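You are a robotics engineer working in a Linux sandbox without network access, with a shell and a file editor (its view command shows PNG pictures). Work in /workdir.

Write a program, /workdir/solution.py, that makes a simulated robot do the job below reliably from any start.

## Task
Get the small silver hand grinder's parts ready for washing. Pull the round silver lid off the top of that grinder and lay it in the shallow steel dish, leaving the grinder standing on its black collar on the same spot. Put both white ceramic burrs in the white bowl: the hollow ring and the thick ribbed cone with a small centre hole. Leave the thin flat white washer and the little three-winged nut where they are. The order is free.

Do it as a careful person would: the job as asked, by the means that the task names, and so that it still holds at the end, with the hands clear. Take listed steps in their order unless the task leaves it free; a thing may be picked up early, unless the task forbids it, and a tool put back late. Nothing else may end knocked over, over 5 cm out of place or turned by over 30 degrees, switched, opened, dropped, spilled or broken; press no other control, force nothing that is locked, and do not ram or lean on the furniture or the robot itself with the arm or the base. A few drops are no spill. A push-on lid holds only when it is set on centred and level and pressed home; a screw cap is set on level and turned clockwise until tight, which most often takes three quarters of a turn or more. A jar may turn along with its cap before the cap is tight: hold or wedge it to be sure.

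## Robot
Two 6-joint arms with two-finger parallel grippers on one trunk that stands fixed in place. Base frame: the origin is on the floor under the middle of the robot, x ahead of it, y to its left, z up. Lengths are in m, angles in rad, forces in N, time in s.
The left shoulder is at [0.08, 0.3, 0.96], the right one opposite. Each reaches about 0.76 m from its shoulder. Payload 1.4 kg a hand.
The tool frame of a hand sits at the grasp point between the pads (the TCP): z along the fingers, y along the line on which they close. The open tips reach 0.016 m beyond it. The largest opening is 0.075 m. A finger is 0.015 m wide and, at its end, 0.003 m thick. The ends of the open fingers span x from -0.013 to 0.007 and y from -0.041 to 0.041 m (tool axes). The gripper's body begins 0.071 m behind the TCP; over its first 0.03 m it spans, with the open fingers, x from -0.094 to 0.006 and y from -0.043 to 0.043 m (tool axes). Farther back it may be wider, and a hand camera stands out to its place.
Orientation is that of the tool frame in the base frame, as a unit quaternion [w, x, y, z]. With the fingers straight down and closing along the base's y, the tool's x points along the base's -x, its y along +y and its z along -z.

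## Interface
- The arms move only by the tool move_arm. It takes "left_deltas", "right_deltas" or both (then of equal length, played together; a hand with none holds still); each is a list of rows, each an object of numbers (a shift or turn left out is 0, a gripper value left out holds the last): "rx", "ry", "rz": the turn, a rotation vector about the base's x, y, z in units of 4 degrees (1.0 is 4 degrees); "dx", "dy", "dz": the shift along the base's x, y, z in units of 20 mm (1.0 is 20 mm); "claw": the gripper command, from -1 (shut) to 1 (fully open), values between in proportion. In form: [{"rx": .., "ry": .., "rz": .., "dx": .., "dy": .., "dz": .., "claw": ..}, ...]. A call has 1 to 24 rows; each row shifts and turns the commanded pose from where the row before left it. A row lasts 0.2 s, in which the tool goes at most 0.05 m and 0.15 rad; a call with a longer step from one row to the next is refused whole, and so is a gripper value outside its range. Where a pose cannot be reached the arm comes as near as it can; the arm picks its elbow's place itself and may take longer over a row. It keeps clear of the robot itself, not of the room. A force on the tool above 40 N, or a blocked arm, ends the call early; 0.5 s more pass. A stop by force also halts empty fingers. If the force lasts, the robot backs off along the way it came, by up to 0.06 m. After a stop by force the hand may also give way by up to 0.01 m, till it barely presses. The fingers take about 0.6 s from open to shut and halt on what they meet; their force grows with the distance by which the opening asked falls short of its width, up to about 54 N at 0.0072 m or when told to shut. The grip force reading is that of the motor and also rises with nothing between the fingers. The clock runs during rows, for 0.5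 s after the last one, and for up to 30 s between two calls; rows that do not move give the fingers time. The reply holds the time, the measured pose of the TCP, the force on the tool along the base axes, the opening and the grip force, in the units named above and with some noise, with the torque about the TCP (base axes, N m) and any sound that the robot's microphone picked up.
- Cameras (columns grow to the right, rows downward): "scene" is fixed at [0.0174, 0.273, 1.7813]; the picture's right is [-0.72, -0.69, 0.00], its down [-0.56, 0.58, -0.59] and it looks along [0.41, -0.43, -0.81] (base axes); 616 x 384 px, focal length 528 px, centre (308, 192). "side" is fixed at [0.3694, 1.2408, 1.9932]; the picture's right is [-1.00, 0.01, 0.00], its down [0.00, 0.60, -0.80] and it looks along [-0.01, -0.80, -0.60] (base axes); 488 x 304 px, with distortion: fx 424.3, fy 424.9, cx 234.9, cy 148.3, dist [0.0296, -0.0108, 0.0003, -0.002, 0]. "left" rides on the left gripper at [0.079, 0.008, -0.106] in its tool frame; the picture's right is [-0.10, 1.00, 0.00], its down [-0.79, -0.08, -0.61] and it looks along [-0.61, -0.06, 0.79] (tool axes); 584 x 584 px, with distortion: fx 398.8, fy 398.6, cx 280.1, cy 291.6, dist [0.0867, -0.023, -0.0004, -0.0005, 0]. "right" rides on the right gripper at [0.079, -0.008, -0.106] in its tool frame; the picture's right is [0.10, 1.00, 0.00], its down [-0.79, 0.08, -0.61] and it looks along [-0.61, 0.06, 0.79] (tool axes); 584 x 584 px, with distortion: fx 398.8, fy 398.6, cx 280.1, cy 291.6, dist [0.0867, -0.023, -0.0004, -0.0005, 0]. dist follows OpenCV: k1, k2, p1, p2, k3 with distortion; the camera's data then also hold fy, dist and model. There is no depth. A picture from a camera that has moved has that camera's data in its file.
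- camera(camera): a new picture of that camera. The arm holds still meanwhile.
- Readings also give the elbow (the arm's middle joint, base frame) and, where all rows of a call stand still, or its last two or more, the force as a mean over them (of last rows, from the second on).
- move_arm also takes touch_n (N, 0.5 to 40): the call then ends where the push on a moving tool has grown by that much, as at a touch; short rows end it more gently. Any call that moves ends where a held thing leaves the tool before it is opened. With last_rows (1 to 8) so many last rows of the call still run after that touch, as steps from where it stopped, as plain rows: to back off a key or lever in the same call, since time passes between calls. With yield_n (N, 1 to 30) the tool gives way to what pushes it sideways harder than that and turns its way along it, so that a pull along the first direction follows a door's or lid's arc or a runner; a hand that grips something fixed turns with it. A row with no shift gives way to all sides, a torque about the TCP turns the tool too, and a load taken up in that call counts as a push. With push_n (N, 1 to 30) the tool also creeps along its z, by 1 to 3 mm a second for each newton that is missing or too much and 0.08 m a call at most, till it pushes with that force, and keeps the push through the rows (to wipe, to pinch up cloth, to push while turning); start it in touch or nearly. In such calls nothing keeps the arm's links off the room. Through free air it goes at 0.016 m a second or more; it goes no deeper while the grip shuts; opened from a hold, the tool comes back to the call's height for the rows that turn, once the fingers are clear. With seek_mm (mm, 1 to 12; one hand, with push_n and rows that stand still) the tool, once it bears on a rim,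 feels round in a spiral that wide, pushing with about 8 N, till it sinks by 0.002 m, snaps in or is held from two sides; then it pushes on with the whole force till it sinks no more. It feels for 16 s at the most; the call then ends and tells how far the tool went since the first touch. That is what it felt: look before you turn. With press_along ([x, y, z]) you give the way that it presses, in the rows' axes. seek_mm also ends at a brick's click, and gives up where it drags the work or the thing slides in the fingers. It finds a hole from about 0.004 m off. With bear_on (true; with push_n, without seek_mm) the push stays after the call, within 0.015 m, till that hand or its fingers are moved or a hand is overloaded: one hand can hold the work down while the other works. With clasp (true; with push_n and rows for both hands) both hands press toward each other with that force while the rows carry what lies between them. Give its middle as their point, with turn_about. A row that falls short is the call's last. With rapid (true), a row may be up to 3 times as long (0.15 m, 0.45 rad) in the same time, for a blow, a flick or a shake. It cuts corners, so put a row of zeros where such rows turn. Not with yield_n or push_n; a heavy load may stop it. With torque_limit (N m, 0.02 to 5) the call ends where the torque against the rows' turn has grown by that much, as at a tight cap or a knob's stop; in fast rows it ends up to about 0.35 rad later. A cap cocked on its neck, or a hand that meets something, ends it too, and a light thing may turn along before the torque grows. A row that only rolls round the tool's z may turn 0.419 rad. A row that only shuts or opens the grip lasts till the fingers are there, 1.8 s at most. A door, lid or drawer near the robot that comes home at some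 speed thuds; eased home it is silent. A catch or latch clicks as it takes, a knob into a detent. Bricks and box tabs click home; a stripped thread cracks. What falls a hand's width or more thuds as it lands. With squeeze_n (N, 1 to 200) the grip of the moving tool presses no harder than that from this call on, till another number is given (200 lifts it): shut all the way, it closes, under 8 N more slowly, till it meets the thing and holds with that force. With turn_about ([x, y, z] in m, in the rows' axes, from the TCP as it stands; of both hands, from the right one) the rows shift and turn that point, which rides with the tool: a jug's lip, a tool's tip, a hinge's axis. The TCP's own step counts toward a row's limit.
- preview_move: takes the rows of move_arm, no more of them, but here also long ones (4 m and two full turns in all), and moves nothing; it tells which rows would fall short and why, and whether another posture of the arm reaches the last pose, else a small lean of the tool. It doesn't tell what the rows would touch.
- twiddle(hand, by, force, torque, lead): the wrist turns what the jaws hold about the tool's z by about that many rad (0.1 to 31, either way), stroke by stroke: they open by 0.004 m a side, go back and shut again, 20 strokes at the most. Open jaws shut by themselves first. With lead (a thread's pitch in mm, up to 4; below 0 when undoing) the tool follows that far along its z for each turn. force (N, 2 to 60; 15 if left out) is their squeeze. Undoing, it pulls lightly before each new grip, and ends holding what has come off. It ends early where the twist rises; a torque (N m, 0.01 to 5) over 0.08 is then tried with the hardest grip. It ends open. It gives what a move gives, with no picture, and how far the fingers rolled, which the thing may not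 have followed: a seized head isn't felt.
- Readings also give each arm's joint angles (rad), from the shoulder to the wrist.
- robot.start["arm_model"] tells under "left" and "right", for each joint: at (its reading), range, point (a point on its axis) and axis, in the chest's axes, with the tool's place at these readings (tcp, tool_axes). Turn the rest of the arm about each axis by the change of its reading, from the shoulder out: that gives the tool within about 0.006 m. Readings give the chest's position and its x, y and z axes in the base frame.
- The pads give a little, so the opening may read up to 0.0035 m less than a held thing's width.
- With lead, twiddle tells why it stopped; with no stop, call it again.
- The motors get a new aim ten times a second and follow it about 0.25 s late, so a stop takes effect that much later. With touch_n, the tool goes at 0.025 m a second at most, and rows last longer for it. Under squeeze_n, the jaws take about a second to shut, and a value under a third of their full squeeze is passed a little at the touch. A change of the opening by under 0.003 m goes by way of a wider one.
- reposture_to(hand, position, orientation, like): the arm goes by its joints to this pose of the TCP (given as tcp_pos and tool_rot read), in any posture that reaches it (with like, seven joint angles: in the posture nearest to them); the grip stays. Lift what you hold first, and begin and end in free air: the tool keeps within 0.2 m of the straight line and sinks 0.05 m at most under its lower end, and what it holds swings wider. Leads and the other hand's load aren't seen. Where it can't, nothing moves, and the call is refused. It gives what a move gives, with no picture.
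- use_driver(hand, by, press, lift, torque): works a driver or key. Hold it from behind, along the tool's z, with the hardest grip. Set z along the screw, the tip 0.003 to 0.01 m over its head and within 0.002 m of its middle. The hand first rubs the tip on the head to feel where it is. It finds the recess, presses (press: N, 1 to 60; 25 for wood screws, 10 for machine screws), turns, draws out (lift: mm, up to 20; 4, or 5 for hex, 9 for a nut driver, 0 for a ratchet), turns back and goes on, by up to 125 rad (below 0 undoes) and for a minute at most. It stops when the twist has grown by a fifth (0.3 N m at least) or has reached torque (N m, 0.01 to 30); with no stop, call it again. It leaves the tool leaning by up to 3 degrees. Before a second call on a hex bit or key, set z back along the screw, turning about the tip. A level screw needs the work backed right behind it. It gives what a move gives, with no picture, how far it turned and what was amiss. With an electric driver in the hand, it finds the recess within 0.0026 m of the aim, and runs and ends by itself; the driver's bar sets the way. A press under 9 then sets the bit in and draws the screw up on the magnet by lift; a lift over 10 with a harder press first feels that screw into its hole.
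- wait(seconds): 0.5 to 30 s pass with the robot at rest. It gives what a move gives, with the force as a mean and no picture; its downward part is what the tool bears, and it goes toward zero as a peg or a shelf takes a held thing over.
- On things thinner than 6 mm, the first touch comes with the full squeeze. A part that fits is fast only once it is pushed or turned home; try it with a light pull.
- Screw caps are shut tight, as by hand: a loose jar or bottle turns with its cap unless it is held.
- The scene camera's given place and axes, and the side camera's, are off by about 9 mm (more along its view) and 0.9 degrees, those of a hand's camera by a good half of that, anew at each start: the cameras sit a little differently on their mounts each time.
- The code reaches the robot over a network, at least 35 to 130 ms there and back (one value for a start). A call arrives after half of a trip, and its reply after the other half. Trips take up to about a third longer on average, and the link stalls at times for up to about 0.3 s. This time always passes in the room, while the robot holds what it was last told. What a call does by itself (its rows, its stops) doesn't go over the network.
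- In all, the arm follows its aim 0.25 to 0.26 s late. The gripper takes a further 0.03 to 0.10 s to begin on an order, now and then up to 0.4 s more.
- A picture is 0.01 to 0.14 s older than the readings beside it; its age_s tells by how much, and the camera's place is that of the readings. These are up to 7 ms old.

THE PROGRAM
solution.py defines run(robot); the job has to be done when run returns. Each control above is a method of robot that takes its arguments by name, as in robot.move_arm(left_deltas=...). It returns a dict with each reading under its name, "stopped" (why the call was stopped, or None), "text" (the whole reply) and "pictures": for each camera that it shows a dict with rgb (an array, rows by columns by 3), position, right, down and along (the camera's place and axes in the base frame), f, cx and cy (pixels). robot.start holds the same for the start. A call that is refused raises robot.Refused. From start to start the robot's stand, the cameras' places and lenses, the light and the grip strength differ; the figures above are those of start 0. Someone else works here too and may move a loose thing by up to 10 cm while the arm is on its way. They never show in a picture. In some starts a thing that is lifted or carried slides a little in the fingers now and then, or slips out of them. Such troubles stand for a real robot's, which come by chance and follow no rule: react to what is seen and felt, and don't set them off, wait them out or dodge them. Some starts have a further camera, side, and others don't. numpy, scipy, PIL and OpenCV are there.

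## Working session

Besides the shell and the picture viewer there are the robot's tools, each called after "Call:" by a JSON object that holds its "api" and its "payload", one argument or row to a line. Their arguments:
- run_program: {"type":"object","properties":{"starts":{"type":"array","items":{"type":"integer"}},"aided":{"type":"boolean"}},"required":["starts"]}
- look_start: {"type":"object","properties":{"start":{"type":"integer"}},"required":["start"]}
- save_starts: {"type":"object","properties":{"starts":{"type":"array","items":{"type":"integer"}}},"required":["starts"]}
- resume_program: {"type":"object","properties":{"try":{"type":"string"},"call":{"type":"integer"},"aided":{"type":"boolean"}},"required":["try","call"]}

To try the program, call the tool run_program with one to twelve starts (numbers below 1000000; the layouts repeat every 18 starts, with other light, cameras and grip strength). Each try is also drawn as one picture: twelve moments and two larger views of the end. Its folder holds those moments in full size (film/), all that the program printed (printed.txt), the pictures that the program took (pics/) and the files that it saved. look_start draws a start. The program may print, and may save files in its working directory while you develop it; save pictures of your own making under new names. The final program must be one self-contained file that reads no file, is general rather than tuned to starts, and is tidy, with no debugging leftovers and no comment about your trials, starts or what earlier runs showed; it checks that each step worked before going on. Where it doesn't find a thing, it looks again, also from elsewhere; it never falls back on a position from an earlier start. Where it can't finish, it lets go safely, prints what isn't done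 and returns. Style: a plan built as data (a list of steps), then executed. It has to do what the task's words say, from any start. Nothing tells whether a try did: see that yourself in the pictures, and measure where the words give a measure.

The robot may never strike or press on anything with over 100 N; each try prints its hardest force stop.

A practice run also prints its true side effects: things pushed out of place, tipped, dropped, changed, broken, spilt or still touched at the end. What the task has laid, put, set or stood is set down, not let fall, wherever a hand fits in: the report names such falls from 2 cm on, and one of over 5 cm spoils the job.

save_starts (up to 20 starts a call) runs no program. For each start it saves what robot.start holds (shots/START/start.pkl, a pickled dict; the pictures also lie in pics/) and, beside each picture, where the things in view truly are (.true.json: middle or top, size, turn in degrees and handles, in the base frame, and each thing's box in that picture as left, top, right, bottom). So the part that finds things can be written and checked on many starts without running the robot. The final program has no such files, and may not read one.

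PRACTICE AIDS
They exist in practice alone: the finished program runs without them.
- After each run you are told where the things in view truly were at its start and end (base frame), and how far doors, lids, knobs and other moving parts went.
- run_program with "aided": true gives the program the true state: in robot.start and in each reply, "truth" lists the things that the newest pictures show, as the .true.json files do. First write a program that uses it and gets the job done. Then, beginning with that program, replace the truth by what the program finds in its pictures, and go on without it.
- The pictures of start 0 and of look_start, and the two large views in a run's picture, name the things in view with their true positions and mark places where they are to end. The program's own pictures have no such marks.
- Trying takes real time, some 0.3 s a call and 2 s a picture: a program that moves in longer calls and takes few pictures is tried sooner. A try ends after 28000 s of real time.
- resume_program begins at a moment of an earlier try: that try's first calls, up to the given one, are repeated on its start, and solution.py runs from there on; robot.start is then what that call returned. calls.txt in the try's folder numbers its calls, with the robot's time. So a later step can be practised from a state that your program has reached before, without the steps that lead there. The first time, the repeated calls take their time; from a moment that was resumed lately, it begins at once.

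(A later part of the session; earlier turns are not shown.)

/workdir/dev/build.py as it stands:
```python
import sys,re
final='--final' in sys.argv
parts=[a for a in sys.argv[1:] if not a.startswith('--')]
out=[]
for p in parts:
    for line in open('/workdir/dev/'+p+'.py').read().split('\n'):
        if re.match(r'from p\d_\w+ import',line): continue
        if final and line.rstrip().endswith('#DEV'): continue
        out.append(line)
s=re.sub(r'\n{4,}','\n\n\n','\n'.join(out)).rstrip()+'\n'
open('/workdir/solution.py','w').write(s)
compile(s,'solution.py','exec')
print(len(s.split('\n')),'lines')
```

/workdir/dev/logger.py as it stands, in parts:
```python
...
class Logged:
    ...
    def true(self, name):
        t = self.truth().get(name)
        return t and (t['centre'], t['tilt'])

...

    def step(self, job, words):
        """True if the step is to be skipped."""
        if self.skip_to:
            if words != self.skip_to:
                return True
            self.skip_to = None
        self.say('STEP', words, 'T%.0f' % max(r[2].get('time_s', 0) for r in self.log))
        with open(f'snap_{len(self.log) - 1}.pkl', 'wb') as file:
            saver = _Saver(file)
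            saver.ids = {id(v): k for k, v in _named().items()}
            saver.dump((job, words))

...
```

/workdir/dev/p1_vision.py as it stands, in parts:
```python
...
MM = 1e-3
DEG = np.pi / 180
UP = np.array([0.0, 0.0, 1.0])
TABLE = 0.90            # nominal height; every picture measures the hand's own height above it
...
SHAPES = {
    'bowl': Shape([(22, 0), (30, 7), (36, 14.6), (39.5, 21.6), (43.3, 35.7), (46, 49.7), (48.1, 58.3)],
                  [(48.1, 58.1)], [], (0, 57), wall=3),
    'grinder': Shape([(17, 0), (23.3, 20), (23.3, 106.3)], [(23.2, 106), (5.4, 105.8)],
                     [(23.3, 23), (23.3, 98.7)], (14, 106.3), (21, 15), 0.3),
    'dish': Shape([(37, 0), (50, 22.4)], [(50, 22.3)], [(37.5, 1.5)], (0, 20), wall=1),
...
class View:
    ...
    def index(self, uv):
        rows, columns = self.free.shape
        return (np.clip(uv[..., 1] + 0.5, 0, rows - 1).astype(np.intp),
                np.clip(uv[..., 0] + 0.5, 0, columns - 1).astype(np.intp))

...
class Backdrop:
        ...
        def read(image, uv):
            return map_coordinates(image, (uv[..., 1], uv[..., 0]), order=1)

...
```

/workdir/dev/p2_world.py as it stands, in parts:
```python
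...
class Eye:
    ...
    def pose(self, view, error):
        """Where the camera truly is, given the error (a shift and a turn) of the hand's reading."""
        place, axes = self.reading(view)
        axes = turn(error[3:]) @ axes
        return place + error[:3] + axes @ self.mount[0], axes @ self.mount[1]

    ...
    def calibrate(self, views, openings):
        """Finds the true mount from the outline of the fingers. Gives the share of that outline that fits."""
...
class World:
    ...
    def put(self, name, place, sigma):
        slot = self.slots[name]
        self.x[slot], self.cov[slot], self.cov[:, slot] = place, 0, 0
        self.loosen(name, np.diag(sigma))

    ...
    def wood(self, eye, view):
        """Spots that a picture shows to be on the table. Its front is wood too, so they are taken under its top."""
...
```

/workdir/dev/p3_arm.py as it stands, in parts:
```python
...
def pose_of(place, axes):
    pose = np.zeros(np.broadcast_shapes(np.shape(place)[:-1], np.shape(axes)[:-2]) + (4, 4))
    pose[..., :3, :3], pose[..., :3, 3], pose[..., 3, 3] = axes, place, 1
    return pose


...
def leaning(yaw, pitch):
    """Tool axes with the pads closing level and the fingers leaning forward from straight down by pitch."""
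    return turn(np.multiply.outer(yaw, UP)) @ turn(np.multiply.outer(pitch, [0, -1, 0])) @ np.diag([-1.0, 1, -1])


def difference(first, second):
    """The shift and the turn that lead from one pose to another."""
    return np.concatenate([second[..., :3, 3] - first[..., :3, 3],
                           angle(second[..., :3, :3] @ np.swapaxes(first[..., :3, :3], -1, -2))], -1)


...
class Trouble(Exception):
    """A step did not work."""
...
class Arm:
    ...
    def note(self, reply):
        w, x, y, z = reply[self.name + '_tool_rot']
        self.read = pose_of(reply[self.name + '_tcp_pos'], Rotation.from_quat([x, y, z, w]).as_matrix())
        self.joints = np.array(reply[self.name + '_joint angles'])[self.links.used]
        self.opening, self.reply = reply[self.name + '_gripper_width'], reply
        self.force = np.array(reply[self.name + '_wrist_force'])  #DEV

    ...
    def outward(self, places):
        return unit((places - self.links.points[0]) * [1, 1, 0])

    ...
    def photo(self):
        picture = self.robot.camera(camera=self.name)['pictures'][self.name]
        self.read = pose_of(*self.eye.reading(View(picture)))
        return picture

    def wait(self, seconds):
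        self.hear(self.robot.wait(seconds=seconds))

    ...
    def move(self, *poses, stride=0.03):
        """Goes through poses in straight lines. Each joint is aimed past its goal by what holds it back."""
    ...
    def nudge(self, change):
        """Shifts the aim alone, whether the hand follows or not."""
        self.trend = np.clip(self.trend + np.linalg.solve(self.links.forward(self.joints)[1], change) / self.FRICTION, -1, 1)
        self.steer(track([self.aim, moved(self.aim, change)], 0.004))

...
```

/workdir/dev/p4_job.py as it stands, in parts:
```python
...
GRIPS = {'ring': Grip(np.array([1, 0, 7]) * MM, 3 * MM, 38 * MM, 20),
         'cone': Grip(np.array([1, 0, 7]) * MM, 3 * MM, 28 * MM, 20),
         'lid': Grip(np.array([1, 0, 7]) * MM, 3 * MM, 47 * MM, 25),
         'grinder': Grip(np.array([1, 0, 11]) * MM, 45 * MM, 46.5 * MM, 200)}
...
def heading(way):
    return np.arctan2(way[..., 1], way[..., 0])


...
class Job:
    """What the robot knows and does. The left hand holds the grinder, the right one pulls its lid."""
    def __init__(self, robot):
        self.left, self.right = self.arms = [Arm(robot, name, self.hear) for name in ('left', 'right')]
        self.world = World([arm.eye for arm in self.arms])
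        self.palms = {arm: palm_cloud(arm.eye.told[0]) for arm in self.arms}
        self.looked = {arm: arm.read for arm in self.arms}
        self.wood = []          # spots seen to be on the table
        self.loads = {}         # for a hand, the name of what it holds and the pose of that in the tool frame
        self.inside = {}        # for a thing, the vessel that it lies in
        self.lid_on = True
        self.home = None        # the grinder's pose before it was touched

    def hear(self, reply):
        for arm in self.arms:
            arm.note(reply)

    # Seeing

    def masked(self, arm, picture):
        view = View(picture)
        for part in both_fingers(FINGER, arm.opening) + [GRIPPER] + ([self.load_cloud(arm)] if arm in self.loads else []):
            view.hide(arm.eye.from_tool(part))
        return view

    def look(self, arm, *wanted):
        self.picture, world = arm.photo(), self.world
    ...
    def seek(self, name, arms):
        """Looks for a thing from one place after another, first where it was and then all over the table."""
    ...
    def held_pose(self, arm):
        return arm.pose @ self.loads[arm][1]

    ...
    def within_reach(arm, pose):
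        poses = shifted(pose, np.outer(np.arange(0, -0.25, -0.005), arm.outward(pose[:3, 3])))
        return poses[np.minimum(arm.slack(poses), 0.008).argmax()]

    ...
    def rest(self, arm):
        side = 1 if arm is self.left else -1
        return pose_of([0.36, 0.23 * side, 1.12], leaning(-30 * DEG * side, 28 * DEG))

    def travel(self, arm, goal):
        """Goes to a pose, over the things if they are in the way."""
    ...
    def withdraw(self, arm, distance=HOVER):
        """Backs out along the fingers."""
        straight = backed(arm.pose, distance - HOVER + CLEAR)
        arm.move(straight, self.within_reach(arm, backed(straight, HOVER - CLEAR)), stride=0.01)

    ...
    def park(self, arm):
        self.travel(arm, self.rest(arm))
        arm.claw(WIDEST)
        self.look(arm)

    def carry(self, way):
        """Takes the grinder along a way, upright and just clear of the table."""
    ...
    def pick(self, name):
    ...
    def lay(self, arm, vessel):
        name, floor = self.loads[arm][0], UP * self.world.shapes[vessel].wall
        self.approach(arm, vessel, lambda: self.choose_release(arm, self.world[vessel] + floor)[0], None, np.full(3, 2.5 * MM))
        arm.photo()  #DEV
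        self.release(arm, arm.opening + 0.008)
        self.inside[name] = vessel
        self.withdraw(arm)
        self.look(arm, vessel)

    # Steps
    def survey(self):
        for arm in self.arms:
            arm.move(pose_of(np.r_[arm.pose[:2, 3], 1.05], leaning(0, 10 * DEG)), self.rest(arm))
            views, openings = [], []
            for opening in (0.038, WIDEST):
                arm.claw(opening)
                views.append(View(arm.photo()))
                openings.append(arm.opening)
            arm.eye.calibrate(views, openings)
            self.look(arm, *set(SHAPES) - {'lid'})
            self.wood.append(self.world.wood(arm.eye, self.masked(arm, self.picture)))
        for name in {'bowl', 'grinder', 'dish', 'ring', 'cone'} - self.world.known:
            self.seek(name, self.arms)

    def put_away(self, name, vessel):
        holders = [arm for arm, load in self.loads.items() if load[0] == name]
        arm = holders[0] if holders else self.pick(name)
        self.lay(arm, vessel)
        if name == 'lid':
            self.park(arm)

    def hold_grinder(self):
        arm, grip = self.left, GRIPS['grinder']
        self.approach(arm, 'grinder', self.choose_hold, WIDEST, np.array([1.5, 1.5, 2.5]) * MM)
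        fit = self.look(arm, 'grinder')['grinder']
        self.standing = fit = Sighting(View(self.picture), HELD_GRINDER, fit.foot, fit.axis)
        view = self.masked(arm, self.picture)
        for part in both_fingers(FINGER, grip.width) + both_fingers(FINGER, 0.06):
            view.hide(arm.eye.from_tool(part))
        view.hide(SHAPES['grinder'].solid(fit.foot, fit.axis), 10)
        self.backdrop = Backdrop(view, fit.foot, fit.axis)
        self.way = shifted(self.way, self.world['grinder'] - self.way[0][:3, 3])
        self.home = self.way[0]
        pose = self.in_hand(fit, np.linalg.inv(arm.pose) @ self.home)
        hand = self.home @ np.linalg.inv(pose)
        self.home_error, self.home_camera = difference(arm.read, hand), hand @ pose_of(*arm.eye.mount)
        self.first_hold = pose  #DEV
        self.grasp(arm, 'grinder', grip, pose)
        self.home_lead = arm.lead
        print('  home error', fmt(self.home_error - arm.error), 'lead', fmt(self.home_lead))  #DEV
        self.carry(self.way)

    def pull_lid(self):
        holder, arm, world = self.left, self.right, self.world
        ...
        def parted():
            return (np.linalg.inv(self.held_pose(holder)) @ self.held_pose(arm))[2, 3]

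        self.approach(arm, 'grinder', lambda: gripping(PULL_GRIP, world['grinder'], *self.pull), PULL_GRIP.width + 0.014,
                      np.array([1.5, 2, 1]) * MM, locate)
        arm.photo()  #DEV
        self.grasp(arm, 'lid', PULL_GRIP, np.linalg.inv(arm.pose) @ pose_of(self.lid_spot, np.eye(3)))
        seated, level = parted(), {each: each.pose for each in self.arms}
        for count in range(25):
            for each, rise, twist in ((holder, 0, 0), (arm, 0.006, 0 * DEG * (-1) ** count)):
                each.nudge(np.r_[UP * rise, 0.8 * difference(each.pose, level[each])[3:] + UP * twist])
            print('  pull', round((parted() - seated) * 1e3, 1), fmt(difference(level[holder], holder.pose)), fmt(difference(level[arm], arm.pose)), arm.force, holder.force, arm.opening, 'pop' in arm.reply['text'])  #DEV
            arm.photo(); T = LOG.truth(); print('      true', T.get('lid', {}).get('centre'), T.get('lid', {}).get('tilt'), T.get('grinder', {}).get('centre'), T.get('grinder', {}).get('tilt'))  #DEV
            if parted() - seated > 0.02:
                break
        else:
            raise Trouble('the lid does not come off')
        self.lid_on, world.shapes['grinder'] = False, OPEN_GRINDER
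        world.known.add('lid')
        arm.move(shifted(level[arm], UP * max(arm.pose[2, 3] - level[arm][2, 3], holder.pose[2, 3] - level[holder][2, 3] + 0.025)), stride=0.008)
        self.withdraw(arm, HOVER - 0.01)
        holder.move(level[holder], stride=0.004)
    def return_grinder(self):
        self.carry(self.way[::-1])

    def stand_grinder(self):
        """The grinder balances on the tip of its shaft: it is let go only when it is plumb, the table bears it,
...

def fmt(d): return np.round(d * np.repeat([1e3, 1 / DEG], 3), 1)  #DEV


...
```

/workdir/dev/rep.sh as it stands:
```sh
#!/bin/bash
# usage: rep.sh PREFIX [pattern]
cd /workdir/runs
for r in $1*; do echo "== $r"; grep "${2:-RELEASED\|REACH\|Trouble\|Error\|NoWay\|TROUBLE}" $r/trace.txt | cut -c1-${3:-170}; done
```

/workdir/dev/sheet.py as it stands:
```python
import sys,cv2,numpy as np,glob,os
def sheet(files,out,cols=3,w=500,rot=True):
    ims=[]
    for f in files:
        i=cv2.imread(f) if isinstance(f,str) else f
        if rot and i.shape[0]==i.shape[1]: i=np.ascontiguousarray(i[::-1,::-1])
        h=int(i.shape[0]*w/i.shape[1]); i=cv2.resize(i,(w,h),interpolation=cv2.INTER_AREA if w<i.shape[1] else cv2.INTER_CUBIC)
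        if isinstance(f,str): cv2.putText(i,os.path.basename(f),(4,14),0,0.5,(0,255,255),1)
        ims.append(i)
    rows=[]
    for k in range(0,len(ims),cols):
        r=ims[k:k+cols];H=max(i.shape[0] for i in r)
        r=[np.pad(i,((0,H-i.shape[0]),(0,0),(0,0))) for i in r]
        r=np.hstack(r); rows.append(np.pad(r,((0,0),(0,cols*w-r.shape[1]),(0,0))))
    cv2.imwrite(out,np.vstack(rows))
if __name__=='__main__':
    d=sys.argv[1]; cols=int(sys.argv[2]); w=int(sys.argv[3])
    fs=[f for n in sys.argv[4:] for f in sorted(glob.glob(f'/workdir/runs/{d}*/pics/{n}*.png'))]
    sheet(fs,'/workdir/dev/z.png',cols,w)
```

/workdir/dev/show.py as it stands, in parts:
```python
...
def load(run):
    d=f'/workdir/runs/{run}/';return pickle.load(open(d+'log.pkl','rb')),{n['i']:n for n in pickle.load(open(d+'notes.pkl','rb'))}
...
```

```bash
cd /workdir/dev; ./rep.sh 020_start3 "pull\b\|true\|RELEASED\|REACH\|Trouble" 200
```

```text
== 020_start3
 85 STEP pull the lid off T160
 96   pull 0.0 [-1.2 -0.7  0.8 -0.2  0.5 -0.1] [-0.6 -0.5  0.9 -0.4  0.5 -0. ] [-6.1 -0.6 -3. ] [-1.6  1.5 -0.7] 0.0465 False
 97       true [0.479, -0.114, 1.01] 1 [0.479, -0.114, 0.971] 1
 99   pull 0.2 [-0.9 -1.5  0.9 -0.7  0.5 -0. ] [-0.6 -1.5  1.3 -0.8  0.7 -0. ] [-4.8 -0.3 -3.8] [ 6.4 -2.2  2.1] 0.0465 False
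100       true [0.479, -0.115, 1.011] 0 [0.479, -0.115, 0.971] 0
102   pull 0.6 [-1.5 -1.7  1.1 -0.7  0.5 -0. ] [-0.5 -2.3  1.9 -0.9  0.7 -0.2] [-4.9 -0.6 -5.1] [ 3.6 -0.1  0.8] 0.0465 False
103       true [0.479, -0.115, 1.011] 0 [0.479, -0.115, 0.971] 0
105   pull 0.7 [-1.7 -1.1  1.8 -0.3  0.5 -0. ] [-0.7 -2.6  2.6 -0.7  0.8 -0.1] [-2.8  0.2 -4.1] [ 5.7 -2.   1.4] 0.0465 False
106       true [0.479, -0.114, 1.012] 0 [0.479, -0.114, 0.972] 0
108   pull 1.4 [-1.7 -1.2  2.5 -0.3  0.4 -0. ] [-0.2 -3.1  4.  -0.6  0.6 -0.3] [-1.2  1.6 -5.7] [ 0.3 -0.4  0.2] 0.0465 False
109       true [0.479, -0.114, 1.012] 0 [0.479, -0.114, 0.973] 0
111   pull 1.8 [-1.9 -1.6  5.5 -0.1 -0.2 -0.2] [-0.8 -3.3  7.4 -0.7  0.5 -0.2] [-2.7 -0.5 -6.8] [-4.1  2.  -0.5] 0.0465 True
112       true [0.478, -0.115, 1.016] 1 [0.479, -0.115, 0.976] 1
114   pull 2.1 [-1.4 -2.3  7.1 -0.5 -0.4 -0.3] [-0.5 -4.2  9.3 -0.7  0.6 -0.4] [-2.1  0.7 -7.5] [ 2.3 -0.2  1.5] 0.0465 False
115       true [0.478, -0.116, 1.017] 1 [0.479, -0.116, 0.978] 1
117   pull 3.2 [-0.9 -4.2 11.5 -0.9 -1.2 -0.6] [-0.6 -5.7 14.8 -0.5  0.5 -0.5] [-1.9  0.5 -7.6] [-0.3  0.6 -0.8] 0.0465 False
118       true [0.478, -0.117, 1.023] 1 [0.479, -0.117, 0.982] 2
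120   pull 3.8 [-0.8 -4.5 21.1 -0.7 -1.5 -0.4] [-0.8 -6.1 24.9 -0.1  0.2 -0.2] [-2.7  0.1 -6.7] [-5.2  3.5  0.8] 0.0465 False
121       true [0.478, -0.118, 1.034] 1 [0.48, -0.118, 0.993] 2
123   pull 4.1 [-1.7 -7.  23.9 -1.4 -0.8 -0.7] [-1.8 -7.5 28.1 -0.4  0.5 -0.4] [-5.6 -0.3 -8.7] [2.  0.  2.9] 0.0465 False
124       true [0.478, -0.12, 1.037] 1 [0.479, -0.121, 0.996] 2
126   pull 4.4 [-2.1 -6.4 30.  -0.6 -0.6 -0.4] [-2.2 -7.1 34.5 -0.4  0.7 -0.4] [-5.3  0.4 -8.8] [-3.   1.3  1.6] 0.0465 False
127       true [0.477, -0.12, 1.043] 0 [0.478, -0.12, 1.002] 2
129   pull 4.9 [-1.9 -6.4 31.7 -0.5 -0.5  0. ] [-1.6 -8.1 36.7 -0.5  0.9 -0.2] [-2.3  0.2 -7. ] [-5.3  3.   1.4] 0.0465 False
130       true [0.477, -0.12, 1.045] 0 [0.478, -0.12, 1.004] 1
132   pull 5.3 [-1.7 -7.3 33.7 -0.4 -0.4 -0.1] [-1.7 -8.6 39.1 -0.5  0.7 -0.3] [ -5.1   0.4 -10.2] [-3.8  3.   2.1] 0.0465 False
133       true [0.478, -0.121, 1.047] 0 [0.478, -0.121, 1.006] 1
135   pull 5.7 [-0.8 -8.5 37.  -0.6 -0.6 -0.1] [-0.9 -9.5 42.8 -0.5  0.7 -0.2] [ 1.2 -1.  -6.7] [-3.2  3.5  3. ] 0.0465 False
136       true [0.478, -0.122, 1.051] 0 [0.479, -0.122, 1.01] 2
138   pull 6.4 [  0.2 -10.5  40.3  -0.8  -0.7  -0.3] [  0.  -11.3  46.8  -0.5   0.5  -0.2] [ -6.5   1.  -11.1] [0.2 0.7 5.2] 0.0465 False
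139       true [0.479, -0.124, 1.055] 1 [0.48, -0.125, 1.013] 2
141   pull 7.3 [-0.5 -9.7 44.1 -0.3 -0.6 -0. ] [ -0.1 -10.9  51.4  -0.2   0.4  -0.1] [-3.  -0.8 -8.9] [-0.7  1.6  4.6] 0.0465 False
142       true [0.479, -0.124, 1.059] 1 [0.48, -0.124, 1.017] 2
    raise Trouble(f'the {self.name} arm was stopped ({self.reply["stopped"]})')
<run_path>.Trouble: the right arm was stopped (stopped in row 3 (right hand): the held thing left the tool; the commanded pose is now the measured one)
```

```bash
cd /workdir/dev; cat show.py; python3 - <<'E'
import pickle
L=pickle.load(open('/workdir/runs/020_start3/log.pkl','rb'))
print([(i,l[0],l[1].get('camera')) for i,l in enumerate(L) if l[0]=='camera'])
E
python3 show.py 3 520 020_start3 92 97 142
```

```text
import sys,pickle
from p4_job import *
from sheet import sheet
def load(run):
    d=f'/workdir/runs/{run}/';return pickle.load(open(d+'log.pkl','rb')),{n['i']:n for n in pickle.load(open(d+'notes.pkl','rb'))}
def pic(log,notes,i,k=1):
    name,p=list(log[i][2]['pictures'].items())[0];v=View(p);im=cv2.resize(v.rgb[...,::-1],None,fx=k,fy=k).copy()
    for n,(foot,axis,cov,note) in notes.get(i,{'fits':{}})['fits'].items():
        P,T,sh=SHAPES[n].outline(foot,axis)
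        for u in v.pixels(P)[sh]: cv2.circle(im,tuple(np.round((u+.5)*k-.5).astype(int)),2,(0,255,0),-1)
    if im.shape[0]==im.shape[1]: im=np.ascontiguousarray(im[::-1,::-1])
    cv2.putText(im,f'{i} {name}',(5,22),0,0.8,(0,255,255),2)
    return im
if __name__=='__main__':
    cols,w=int(sys.argv[1]),int(sys.argv[2]);ims=[]
    for a in sys.argv[3:]:
        if 'start' in a: log,notes=load(a)
        else: ims.append(pic(log,notes,int(a)))
    sheet(ims,'z.png',cols,w,rot=False)
[(88, 'camera', 'right'), (90, 'camera', 'right'), (93, 'camera', 'right'), (97, 'camera', 'right'), (100, 'camera', 'right'), (103, 'camera', 'right'), (106, 'camera', 'right'), (109, 'camera', 'right'), (112, 'camera', 'right'), (115, 'camera', 'right'), (118, 'camera', 'right'), (121, 'camera', 'right'), (124, 'camera', 'right'), (127, 'camera', 'right'), (130, 'camera', 'right'), (133, 'camera', 'right'), (136, 'camera', 'right'), (139, 'camera', 'right'), (142, 'camera', 'right')]Traceback (most recent call last):
  File "/workdir/dev/show.py", line 18, in <module>
    else: ims.append(pic(log,notes,int(a)))
                     ~~~^^^^^^^^^^^^^^^^^^
  File "/workdir/dev/show.py", line 7, in pic
    name,p=list(log[i][2]['pictures'].items())[0];v=View(p);im=cv2.resize(v.rgb[...,::-1],None,fx=k,fy=k).copy()
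           ~~~~~~~~~~~~~~~~~~~~~~~~~~~~~~~~~~~^^^
IndexError: list index out of range
```

```bash
cd /workdir/dev; python3 show.py 3 520 020_start3 93 112 142
```

```text
(no output)
```

View /workdir/dev/z.png

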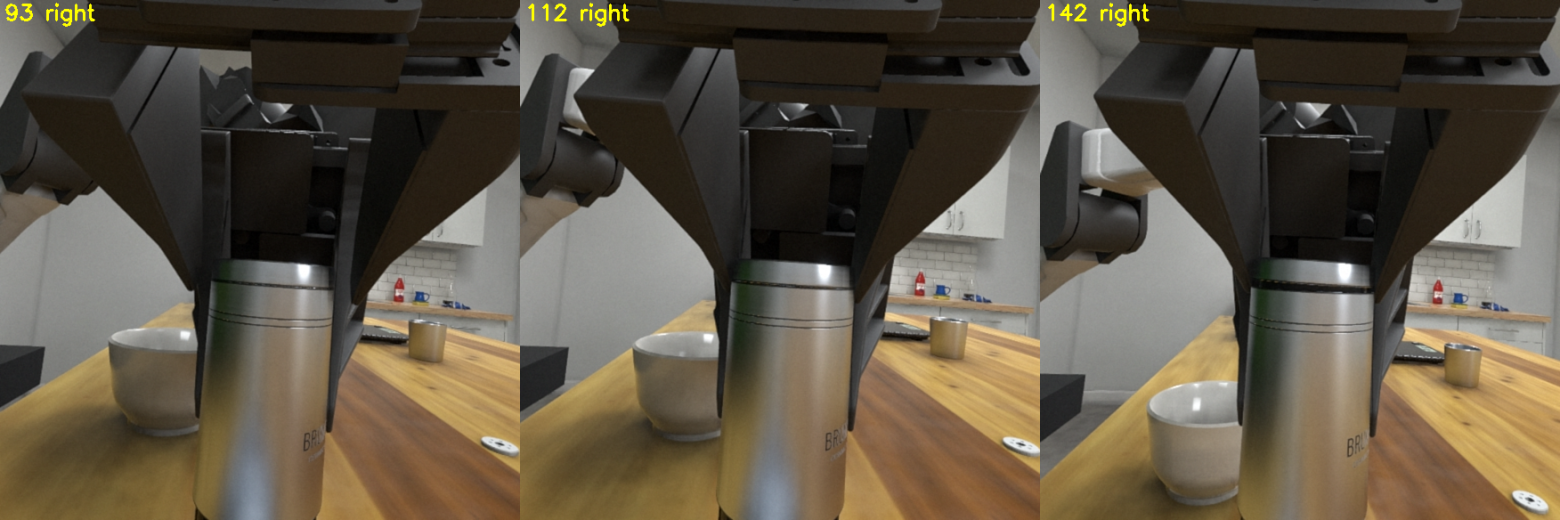

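```bash
cd /workdir/dev; sed -i 's/^PULL_GRIP = .*/PULL_GRIP = Grip(np.array([7, 0, 9]) * MM, LID_FOOT + 3.5 * MM, 47 * MM, 200)/' p4_job.py; python3 build.py p1_vision p2_world p3_arm p4_job logger
```

```text
1316 lines
```

Call:
{"api": "resume_program", "payload": {
  "try": "018_start3",
  "call": 85,
  "aided": true
}}

```text
start 3: the program ran to its end; ended at 255 s after 80 calls; force stops 0; side effects: none; picture: runs/021_start3/film.png
truly, at the start (base frame, m): small coffee grinder middle [0.53, -0.07, 0.961], turned 90.0 degrees; small grinder cone burr middle [0.54, 0.05, 0.908], turned 90.0 degrees; white cupping bowl middle [0.43, 0.03, 0.929], turned 90.0 degrees; small grinder ring burr middle [0.5, 0.13, 0.907], turned 90.0 degrees; dark roast jar lid middle [0.4, -0.64, 0.996], turned 90.0 degrees; dark roast jar middle [0.4, -0.64, 0.947], turned 90.0 degrees; small grinder catch cup middle [0.415, -0.296, 0.926], turned 90.0 degrees; plunger middle [0.449, 0.605, 1.023], turned 110.0 degrees; coffee press middle [0.44, 0.63, 0.986], turned 110.0 degrees; light roast jar lid middle [0.44, -0.75, 0.996], turned 90.0 degrees; light roast jar middle [0.44, -0.75, 0.947], turned 90.0 degrees; steel parts dish middle [0.46, -0.19, 0.912], turned 90.0 degrees; small grinder lid middle [0.53, -0.07, 1.0], turned 90.0 degrees
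truly, at the end (base frame, m): small coffee grinder middle [0.527, -0.07, 0.961], turned 90.0 degrees; small grinder cone burr middle [0.428, 0.031, 0.915], turned 74.0 degrees; white cupping bowl middle [0.43, 0.03, 0.929], turned 90.0 degrees; small grinder ring burr middle [0.427, 0.031, 0.914], turned 75.0 degrees; small grinder catch cup middle [0.415, -0.296, 0.926], turned 90.0 degrees; small grinder lid middle [0.462, -0.19, 0.913], turned 0.0 degrees; steel parts dish middle [0.46, -0.19, 0.912], turned 90.0 degrees; plunger middle [0.449, 0.605, 1.023], turned 110.0 degrees; coffee press middle [0.44, 0.63, 0.986], turned 110.0 degrees; dark roast jar lid middle [0.4, -0.64, 0.996], turned 90.0 degrees; small grinder crank knob middle [0.748, -0.169, 0.923], turned to -0.0 degrees (shut 0.0, open 360.0); small grinder click washer middle [0.675, 0.008, 0.902], turned 105.0 degrees
truly, parts that move: small grinder shaft turns from 0 (shut) to 360 (open) degrees: 0.1 at the start, 0.1 to 0.1 on the way, 0.1 at the end; small grinder crank knob turns from 0 (shut) to 360 (open) degrees: -0 at the start, -0 to -0 on the way, -0 at the end; tall grinder crank knob turns from 0 (shut) to 360 (open) degrees: 0 at the start, 0 to 0 on the way, 0 at the end
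```

```bash
cd /workdir/dev; ./rep.sh 021_start3 "pull\b\|true\|RELEASED\|REACH\|Trouble\|grasp" 200
```

```text
== 021_start3
 85 STEP pull the lid off T160
 95   grasp lid 0.046
 97   pull 0.0 [-0.8 -0.4  0.9 -0.2  0.3 -0.2] [-0.7 -0.1  1.  -0.4  0.4 -0.1] [-6.4 -0.6 -3.1] [-0.6  0.8 -1.5] 0.046 False
 98       true [0.479, -0.114, 1.01] 1 [0.48, -0.113, 0.971] 1
100   pull 0.4 [-1.4 -2.1  1.4 -0.9  0.4 -0.2] [-0.8 -1.6  2.  -1.1  0.5 -0.2] [-5.6 -1.7 -4.5] [ 0.8  0.4 -0.3] 0.046 False
101       true [0.479, -0.115, 1.011] 1 [0.48, -0.115, 0.971] 1
103   pull 1.0 [-1.9 -1.9  3.8 -0.5  0.4 -0.2] [-1.4 -2.5  5.  -1.   0.6 -0.3] [-5.6  0.7 -5.7] [-3.4  2.9 -2.4] 0.046 False
104       true [0.478, -0.115, 1.014] 0 [0.479, -0.115, 0.974] 0
106   pull 1.0 [-2.2 -1.7  6.6 -0.3  0.3  0. ] [-1.  -3.1  7.7 -0.9  0.6 -0.4] [-3.5  0.  -4.8] [-5.   2.7 -1.5] 0.046 False
107       true [0.478, -0.115, 1.016] 1 [0.479, -0.114, 0.977] 1
109   pull 1.3 [-1.9 -2.1  7.2 -0.4  0.4  0.1] [-0.9 -3.4  8.7 -1.   0.6 -0.3] [-5.4  1.5 -6.1] [ 2.1 -0.7  0.3] 0.046 False
110       true [0.479, -0.115, 1.017] 0 [0.479, -0.115, 0.978] 0
112   pull 1.5 [-2.2 -2.3  8.2 -0.5  0.3 -0. ] [-0.7 -4.1  9.9 -0.9  0.6 -0.2] [-4.2  0.9 -5.6] [ 0.9 -0.6  1. ] 0.046 False
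113       true [0.478, -0.115, 1.018] 0 [0.479, -0.115, 0.979] 0
115   pull 2.0 [-2.8 -2.2 11.2 -0.4  0.2 -0. ] [-1.5 -4.4 13.3 -0.5  0.8  0. ] [-3.  -0.2 -5.9] [-1.4  0.4  1.3] 0.046 True
116       true [0.478, -0.116, 1.021] 1 [0.478, -0.115, 0.982] 1
118   pull 2.8 [-2.  -2.2 13.8 -0.2 -0.4 -0. ] [-1.3 -4.1 16.6 -0.3  0.5  0. ] [-2.9  0.5 -6.5] [-1.1  1.8  0.7] 0.046 False
119       true [0.478, -0.116, 1.024] 1 [0.479, -0.115, 0.985] 1
121   pull 23.8 [-0.1 -2.9 11.5  0.6 -2.1  0. ] [-1.9 -0.4 34.9  2.  -0.7  0.4] [-0.1  0.2 -2.4] [0.7 0.9 0.4] 0.0458 False
122       true [0.478, -0.11, 1.046] 4 [0.481, -0.116, 0.982] 3
160   RELEASED 1 [-2.8  0.   0.1  0.3  0.5 -0.2] jump [ 2.4 -1.9  2.  -0.3 -0.6  0.2]
```

```bash
cd /workdir/runs; grep -l "left the tool" */trace.txt */printed.txt */calls.txt 2>/dev/null; ls | tr '\n' ' '; echo; cat /workdir/dev/t17.py; head -5 021_start3/calls.txt; du -sh /workdir/runs; df -h /workdir | tail -1
```

```text
008_start1/trace.txt
010_start4/trace.txt
020_start3/trace.txt
005_start1/printed.txt
008_start1/printed.txt
020_start3/printed.txt
002_start9 003_start0 003_start1 003_start10 003_start11 003_start13 003_start2 003_start3 003_start4 003_start5 003_start6 003_start7 003_start8 004_start0 004_start1 005_start0 005_start1 005_start2 006_start2 006_start4 007_start4 008_start0 008_start1 008_start2 009_start0 009_start3 010_start2 010_start4 011_start4 012_start4 013_start4 014_start4 015_start4 016_start4 017_start0 017_start2 017_start4 018_start0 018_start1 018_start3 018_start5 019_start3 020_start3 021_start3 
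import pickle,sys,numpy as np
N={'ring burr':'ring','cone burr':'cone','cupping bowl':'bowl','parts dish':'dish','small coffee grinder':'grinder','catch cup':'cup','click washer':'washer','small grinder lid':'lid','adjustment nut':'nut'}
for run in sys.argv[1:]:
    log=pickle.load(open(f'/workdir/runs/{run}/log.pkl','rb'));last={}
    for i,e in enumerate(log):
        for t in e[2].get('truth',[]):
            for k,v in N.items():
                if t['name'].endswith(k):
                    c=np.array(t['centre'])
                    if v in last and v in('bowl','dish','cup','washer','nut') and np.linalg.norm(c-last[v][0])>0.0015 or (v in last and c[2]<0.915 and last[v][0][2]<0.915 and np.linalg.norm(c-last[v][0])>0.004): print(run,last[v][1],i,v,last[v][0],c,t['yaw'],t['tilt'])
                    last[v]=c,i
1 2.6 s move_arm
2 3.6 s move_arm
3 3.7 s camera
4 4.8 s move_arm
5 4.9 s camera
2.4G	/workdir/runs
/dev/vda        252G  4.2G   77G   6% /
```

```bash
cd /workdir/dev; cat > t18.py <<'E'
# indices of looks right after each lay
import sys,pickle
for run in sys.argv[1:]:
    notes=pickle.load(open(f'/workdir/runs/{run}/notes.pkl','rb'));last=set();out=[]
    for n in notes:
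        if set(n['inside'])!=last: out.append(n['i'])
        last=set(n['inside'])
    print(run,*out,end=' ')
E
A=$(python3 t18.py 017_start0 017_start2 017_start4); echo $A; python3 show.py 3 480 $A
```

```text
017_start0 36 66 117 017_start2 32 54 116 017_start4 35 61 131
```

View /workdir/dev/z.png

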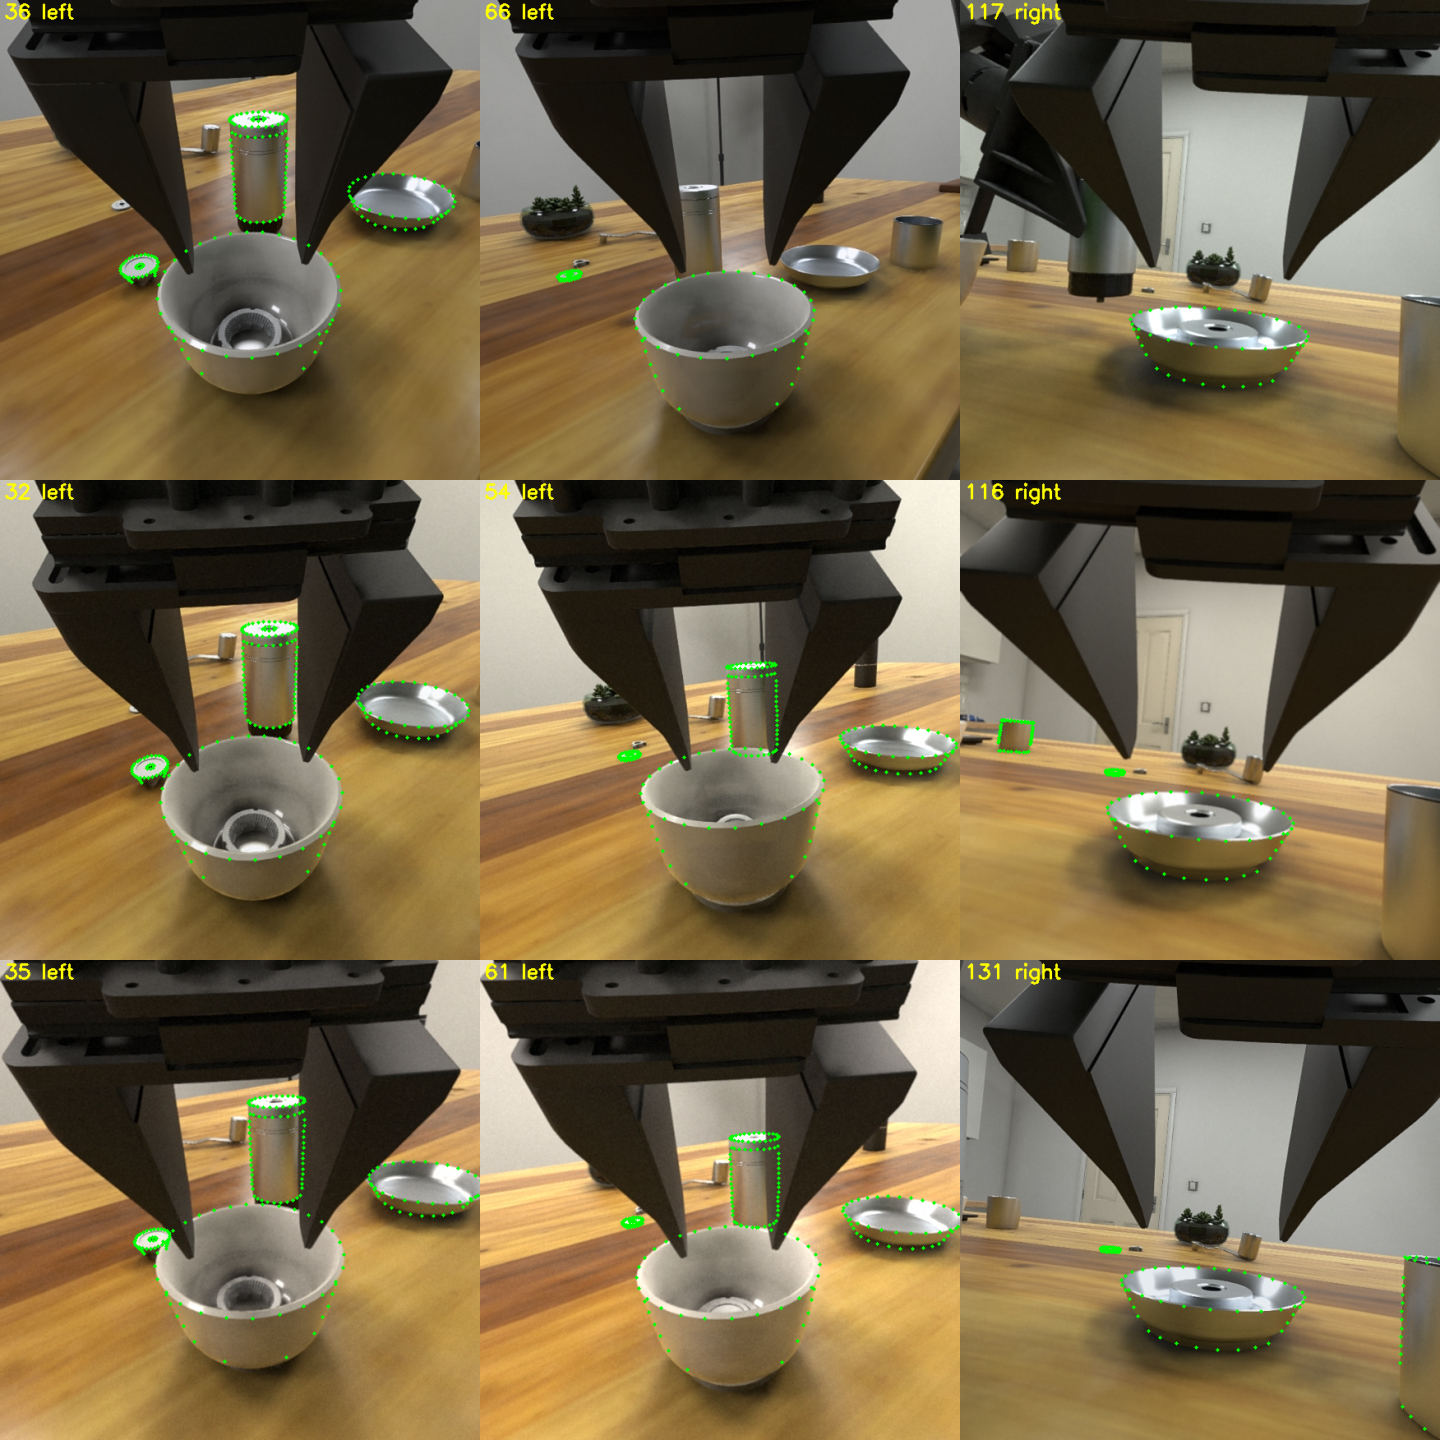

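```bash
cd /workdir/dev; python3 - <<'E'
import pickle,glob,json,numpy as np
np.set_printoptions(precision=3,suppress=True)
for r in sorted(glob.glob('/workdir/runs/01[78]*')):
    N=pickle.load(open(r+'/notes.pkl','rb'))
    print(r[-10:],[n['things'].get('cup') for n in (N[0],N[1],N[-1])])
T={}
for f in glob.glob('/workdir/shots/1/pics/*.true.json'):
    for t in (lambda j: j if isinstance(j,list) else j.get('things',j))(json.load(open(f))): T[t['name']]=t
for k,t in T.items(): print(k,t.get('centre'),t.get('size'))
E
```

```text
017_start0 [None, None, None]
017_start2 [None, array([0.838, 0.319, 0.9  ]), array([0.819, 0.289, 0.901])]
017_start4 [array([ 0.53 , -0.298,  0.9  ]), array([ 0.518, -0.295,  0.9  ]), array([ 0.515, -0.293,  0.9  ])]
018_start0 [None, None, None]
018_start1 [array([ 0.503, -0.3  ,  0.9  ]), array([ 0.508, -0.3  ,  0.9  ]), array([ 0.515, -0.294,  0.9  ])]
018_start3 [None, None, None]
018_start5 [None, None, None]
small coffee grinder [0.63, -0.07, 0.961] [0.047, 0.047, 0.076]
small grinder cone burr [0.64, 0.05, 0.908] [0.028, 0.028, 0.016]
white cupping bowl [0.53, 0.03, 0.929] [0.096, 0.094, 0.059]
small grinder ring burr [0.6, 0.13, 0.907] [0.038, 0.038, 0.015]
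small grinder catch cup [0.515, -0.296, 0.926] [0.047, 0.047, 0.052]
steel parts dish [0.56, -0.19, 0.912] [0.1, 0.098, 0.024]
dark roast jar [0.5, -0.64, 0.947] [0.08, 0.08, 0.095]
coffee press [0.54, 0.63, 0.986] [0.154, 0.096, 0.173]
dark roast jar lid [0.5, -0.64, 0.996] [0.082, 0.082, 0.021]
small grinder lid [0.63, -0.07, 1.0] [0.047, 0.047, 0.013]
plunger [0.549, 0.605, 1.023] [0.098, 0.098, 0.202]
```

```bash
cd /workdir/dev; cp p4_job.py old19_p4.py; python3 - <<'E'
s=open('p4_job.py').read()

s=s.replace("""        self.lid_on = True
        self.home = None        # the grinder's pose before it was touched

    def hear(self, reply):
        for arm in self.arms:
            arm.note(reply)
""","""        self.lid_on = True
        self.home = None        # the grinder's pose before it was touched
        self.away = False       # whether it has been carried off from there

    def hear(self, reply):
        for arm in self.arms:
            arm.note(reply)
        for arm, (name, _) in list(self.loads.items()):
            if arm.opening < GRIPS[name].width / 3:
                self.world.put(name, np.r_[self.held_pose(arm)[:2, 3], TABLE], (0.03, 0.03, MM))
                del self.loads[arm]
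                raise Trouble(f'the {name} has slipped from the {arm.name} hand')

    def holder(self, name):
        return next((arm for arm, load in self.loads.items() if load[0] == name), None)
""")

s=s.replace("""        for arm in self.arms:
            arm.move(pose_of(np.r_[arm.pose[:2, 3], 1.05], leaning(0, 10 * DEG)), self.rest(arm))
            views, openings = [], []
""","""        for arm in (self.right, self.left):
            steep = leaning(0, 10 * DEG)
            arm.move(pose_of(np.r_[arm.pose[:2, 3], 1.05], steep), pose_of(self.rest(arm)[:3, 3], steep))
            views, openings = [], []
""")
s=s.replace("""            arm.eye.calibrate(views, openings)
            self.look(arm, *set(SHAPES) - {'lid'})
            self.wood.append(self.world.wood(arm.eye, self.masked(arm, self.picture)))
        for name in {'bowl', 'grinder', 'dish', 'ring', 'cone'} - self.world.known:
            self.seek(name, self.arms)

    def put_away(self, name, vessel):
        holders = [arm for arm, load in self.loads.items() if load[0] == name]
        arm = holders[0] if holders else self.pick(name)
        self.lay(arm, vessel)
        if name == 'lid':
            self.park(arm)
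""","""            fit = arm.eye.calibrate(views, openings)
            print('  calibrated', fit)  #DEV
            self.look(arm, 'cup')
            arm.move(self.rest(arm))
        for arm in self.arms:
            self.look(arm, *set(SHAPES) - {'lid'})
            self.wood.append(self.world.wood(arm.eye, self.masked(arm, self.picture)))
        for name in {'bowl', 'grinder', 'dish', 'ring', 'cone'} - self.world.known:
            self.seek(name, self.arms)

    def put_away(self, name, vessel):
        arm = self.holder(name) or self.pick(name)
        self.lay(arm, vessel)
        self.inspect(arm, vessel)
        if name == 'lid':
            self.park(arm)

    def inspect(self, arm, vessel):
        spot = self.world[vessel]
        self.travel(arm, self.within_reach(arm, pose_of(spot + UP * 0.115, leaning(heading(arm.outward(spot)), 20 * DEG))))
        self.look(arm, vessel)
""")
s=s.replace("""        self.inside[name] = vessel
        self.withdraw(arm)
        self.look(arm, vessel)
""","""        self.inside[name] = vessel
        self.withdraw(arm)
""")
s=s.replace("""        self.carry(self.way)

""","""        self.away = True
        self.carry(self.way)

""")
s=s.replace("""        self.carry(self.way[::-1])
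""","""        self.carry(self.way[::-1])
        self.away = False
""")
s=s.replace("""            for each, rise, twist in ((holder, 0, 0), (arm, 0.006, 0 * DEG * (-1) ** count)):
                each.nudge(np.r_[UP * rise, 0.8 * difference(each.pose, level[each])[3:] + UP * twist])
""","""            for each, rise in ((holder, 0), (arm, 0.006)):
                each.nudge(np.r_[UP * rise, 0.8 * difference(each.pose, level[each])[3:]])
""").replace("for count in range(25):","for _ in range(25):")
a=s.index("            arm.photo(); T = LOG"); b=s.index("\n",a)+1
s=s[:a]+s[b:]
s=s.replace("seated > 0.02:","seated > 0.016:")

a=s.index("def fmt(d)")
s=s[:a].rstrip()+'''

    def recover(self):
        """Takes the empty hands out of the way."""
        try:
            self.left.wait(1.5)
        except Trouble as trouble:
            print(f'Trouble: {trouble}.')
        for arm in self.arms:
            if arm not in self.loads:
                self.withdraw(arm)
                self.park(arm)


def fmt(d): return np.round(d * np.repeat([1e3, 1 / DEG], 3), 1)  #DEV


Step = namedtuple('Step', 'words due action')
PLAN = [Step('find the things', lambda job: not job.wood, Job.survey),
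        Step('put the ring burr in the bowl', lambda job: 'ring' not in job.inside, lambda job: job.put_away('ring', 'bowl')),
        Step('put the cone burr in the bowl', lambda job: 'cone' not in job.inside, lambda job: job.put_away('cone', 'bowl')),
        Step('hold the grinder', lambda job: job.lid_on and not job.holder('grinder'), Job.hold_grinder),
        Step('pull the lid off', lambda job: job.lid_on and job.holder('grinder'), Job.pull_lid),
        Step('lay the lid in the dish', lambda job: job.holder('lid'), lambda job: job.put_away('lid', 'dish')),
        Step('bring the grinder back', lambda job: job.holder('grinder') and job.away, Job.return_grinder),
        Step('stand the grinder on its spot', lambda job: job.holder('grinder'), Job.stand_grinder),
        Step('pick up the fallen lid', lambda job: not job.lid_on and 'lid' not in job.inside, lambda job: job.put_away('lid', 'dish'))]


def run(robot):
    job = LOG.job()
    for step in PLAN:
        for _ in range(3):
            if LOG.skips(step.words): continue  #DEV
            if step.due(job):
                LOG.step(job, step.words)  #DEV
                try:
                    step.action(job)
                except Trouble as trouble:
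                    print(f'Trouble: {trouble}.')
                    job.recover()
'''
open('p4_job.py','w').write(s)

s=open('logger.py').read()
s=s.replace('''    def step(self, job, words):
        """True if the step is to be skipped."""
        if self.skip_to:
            if words != self.skip_to:
                return True
            self.skip_to = None
''','''    def skips(self, words):
        if self.skip_to == words:
            self.skip_to = None
        return self.skip_to

    def step(self, job, words):
''')
open('logger.py','w').write(s)
E
python3 build.py p1_vision p2_world p3_arm p4_job logger
```

```text
1355 lines
```

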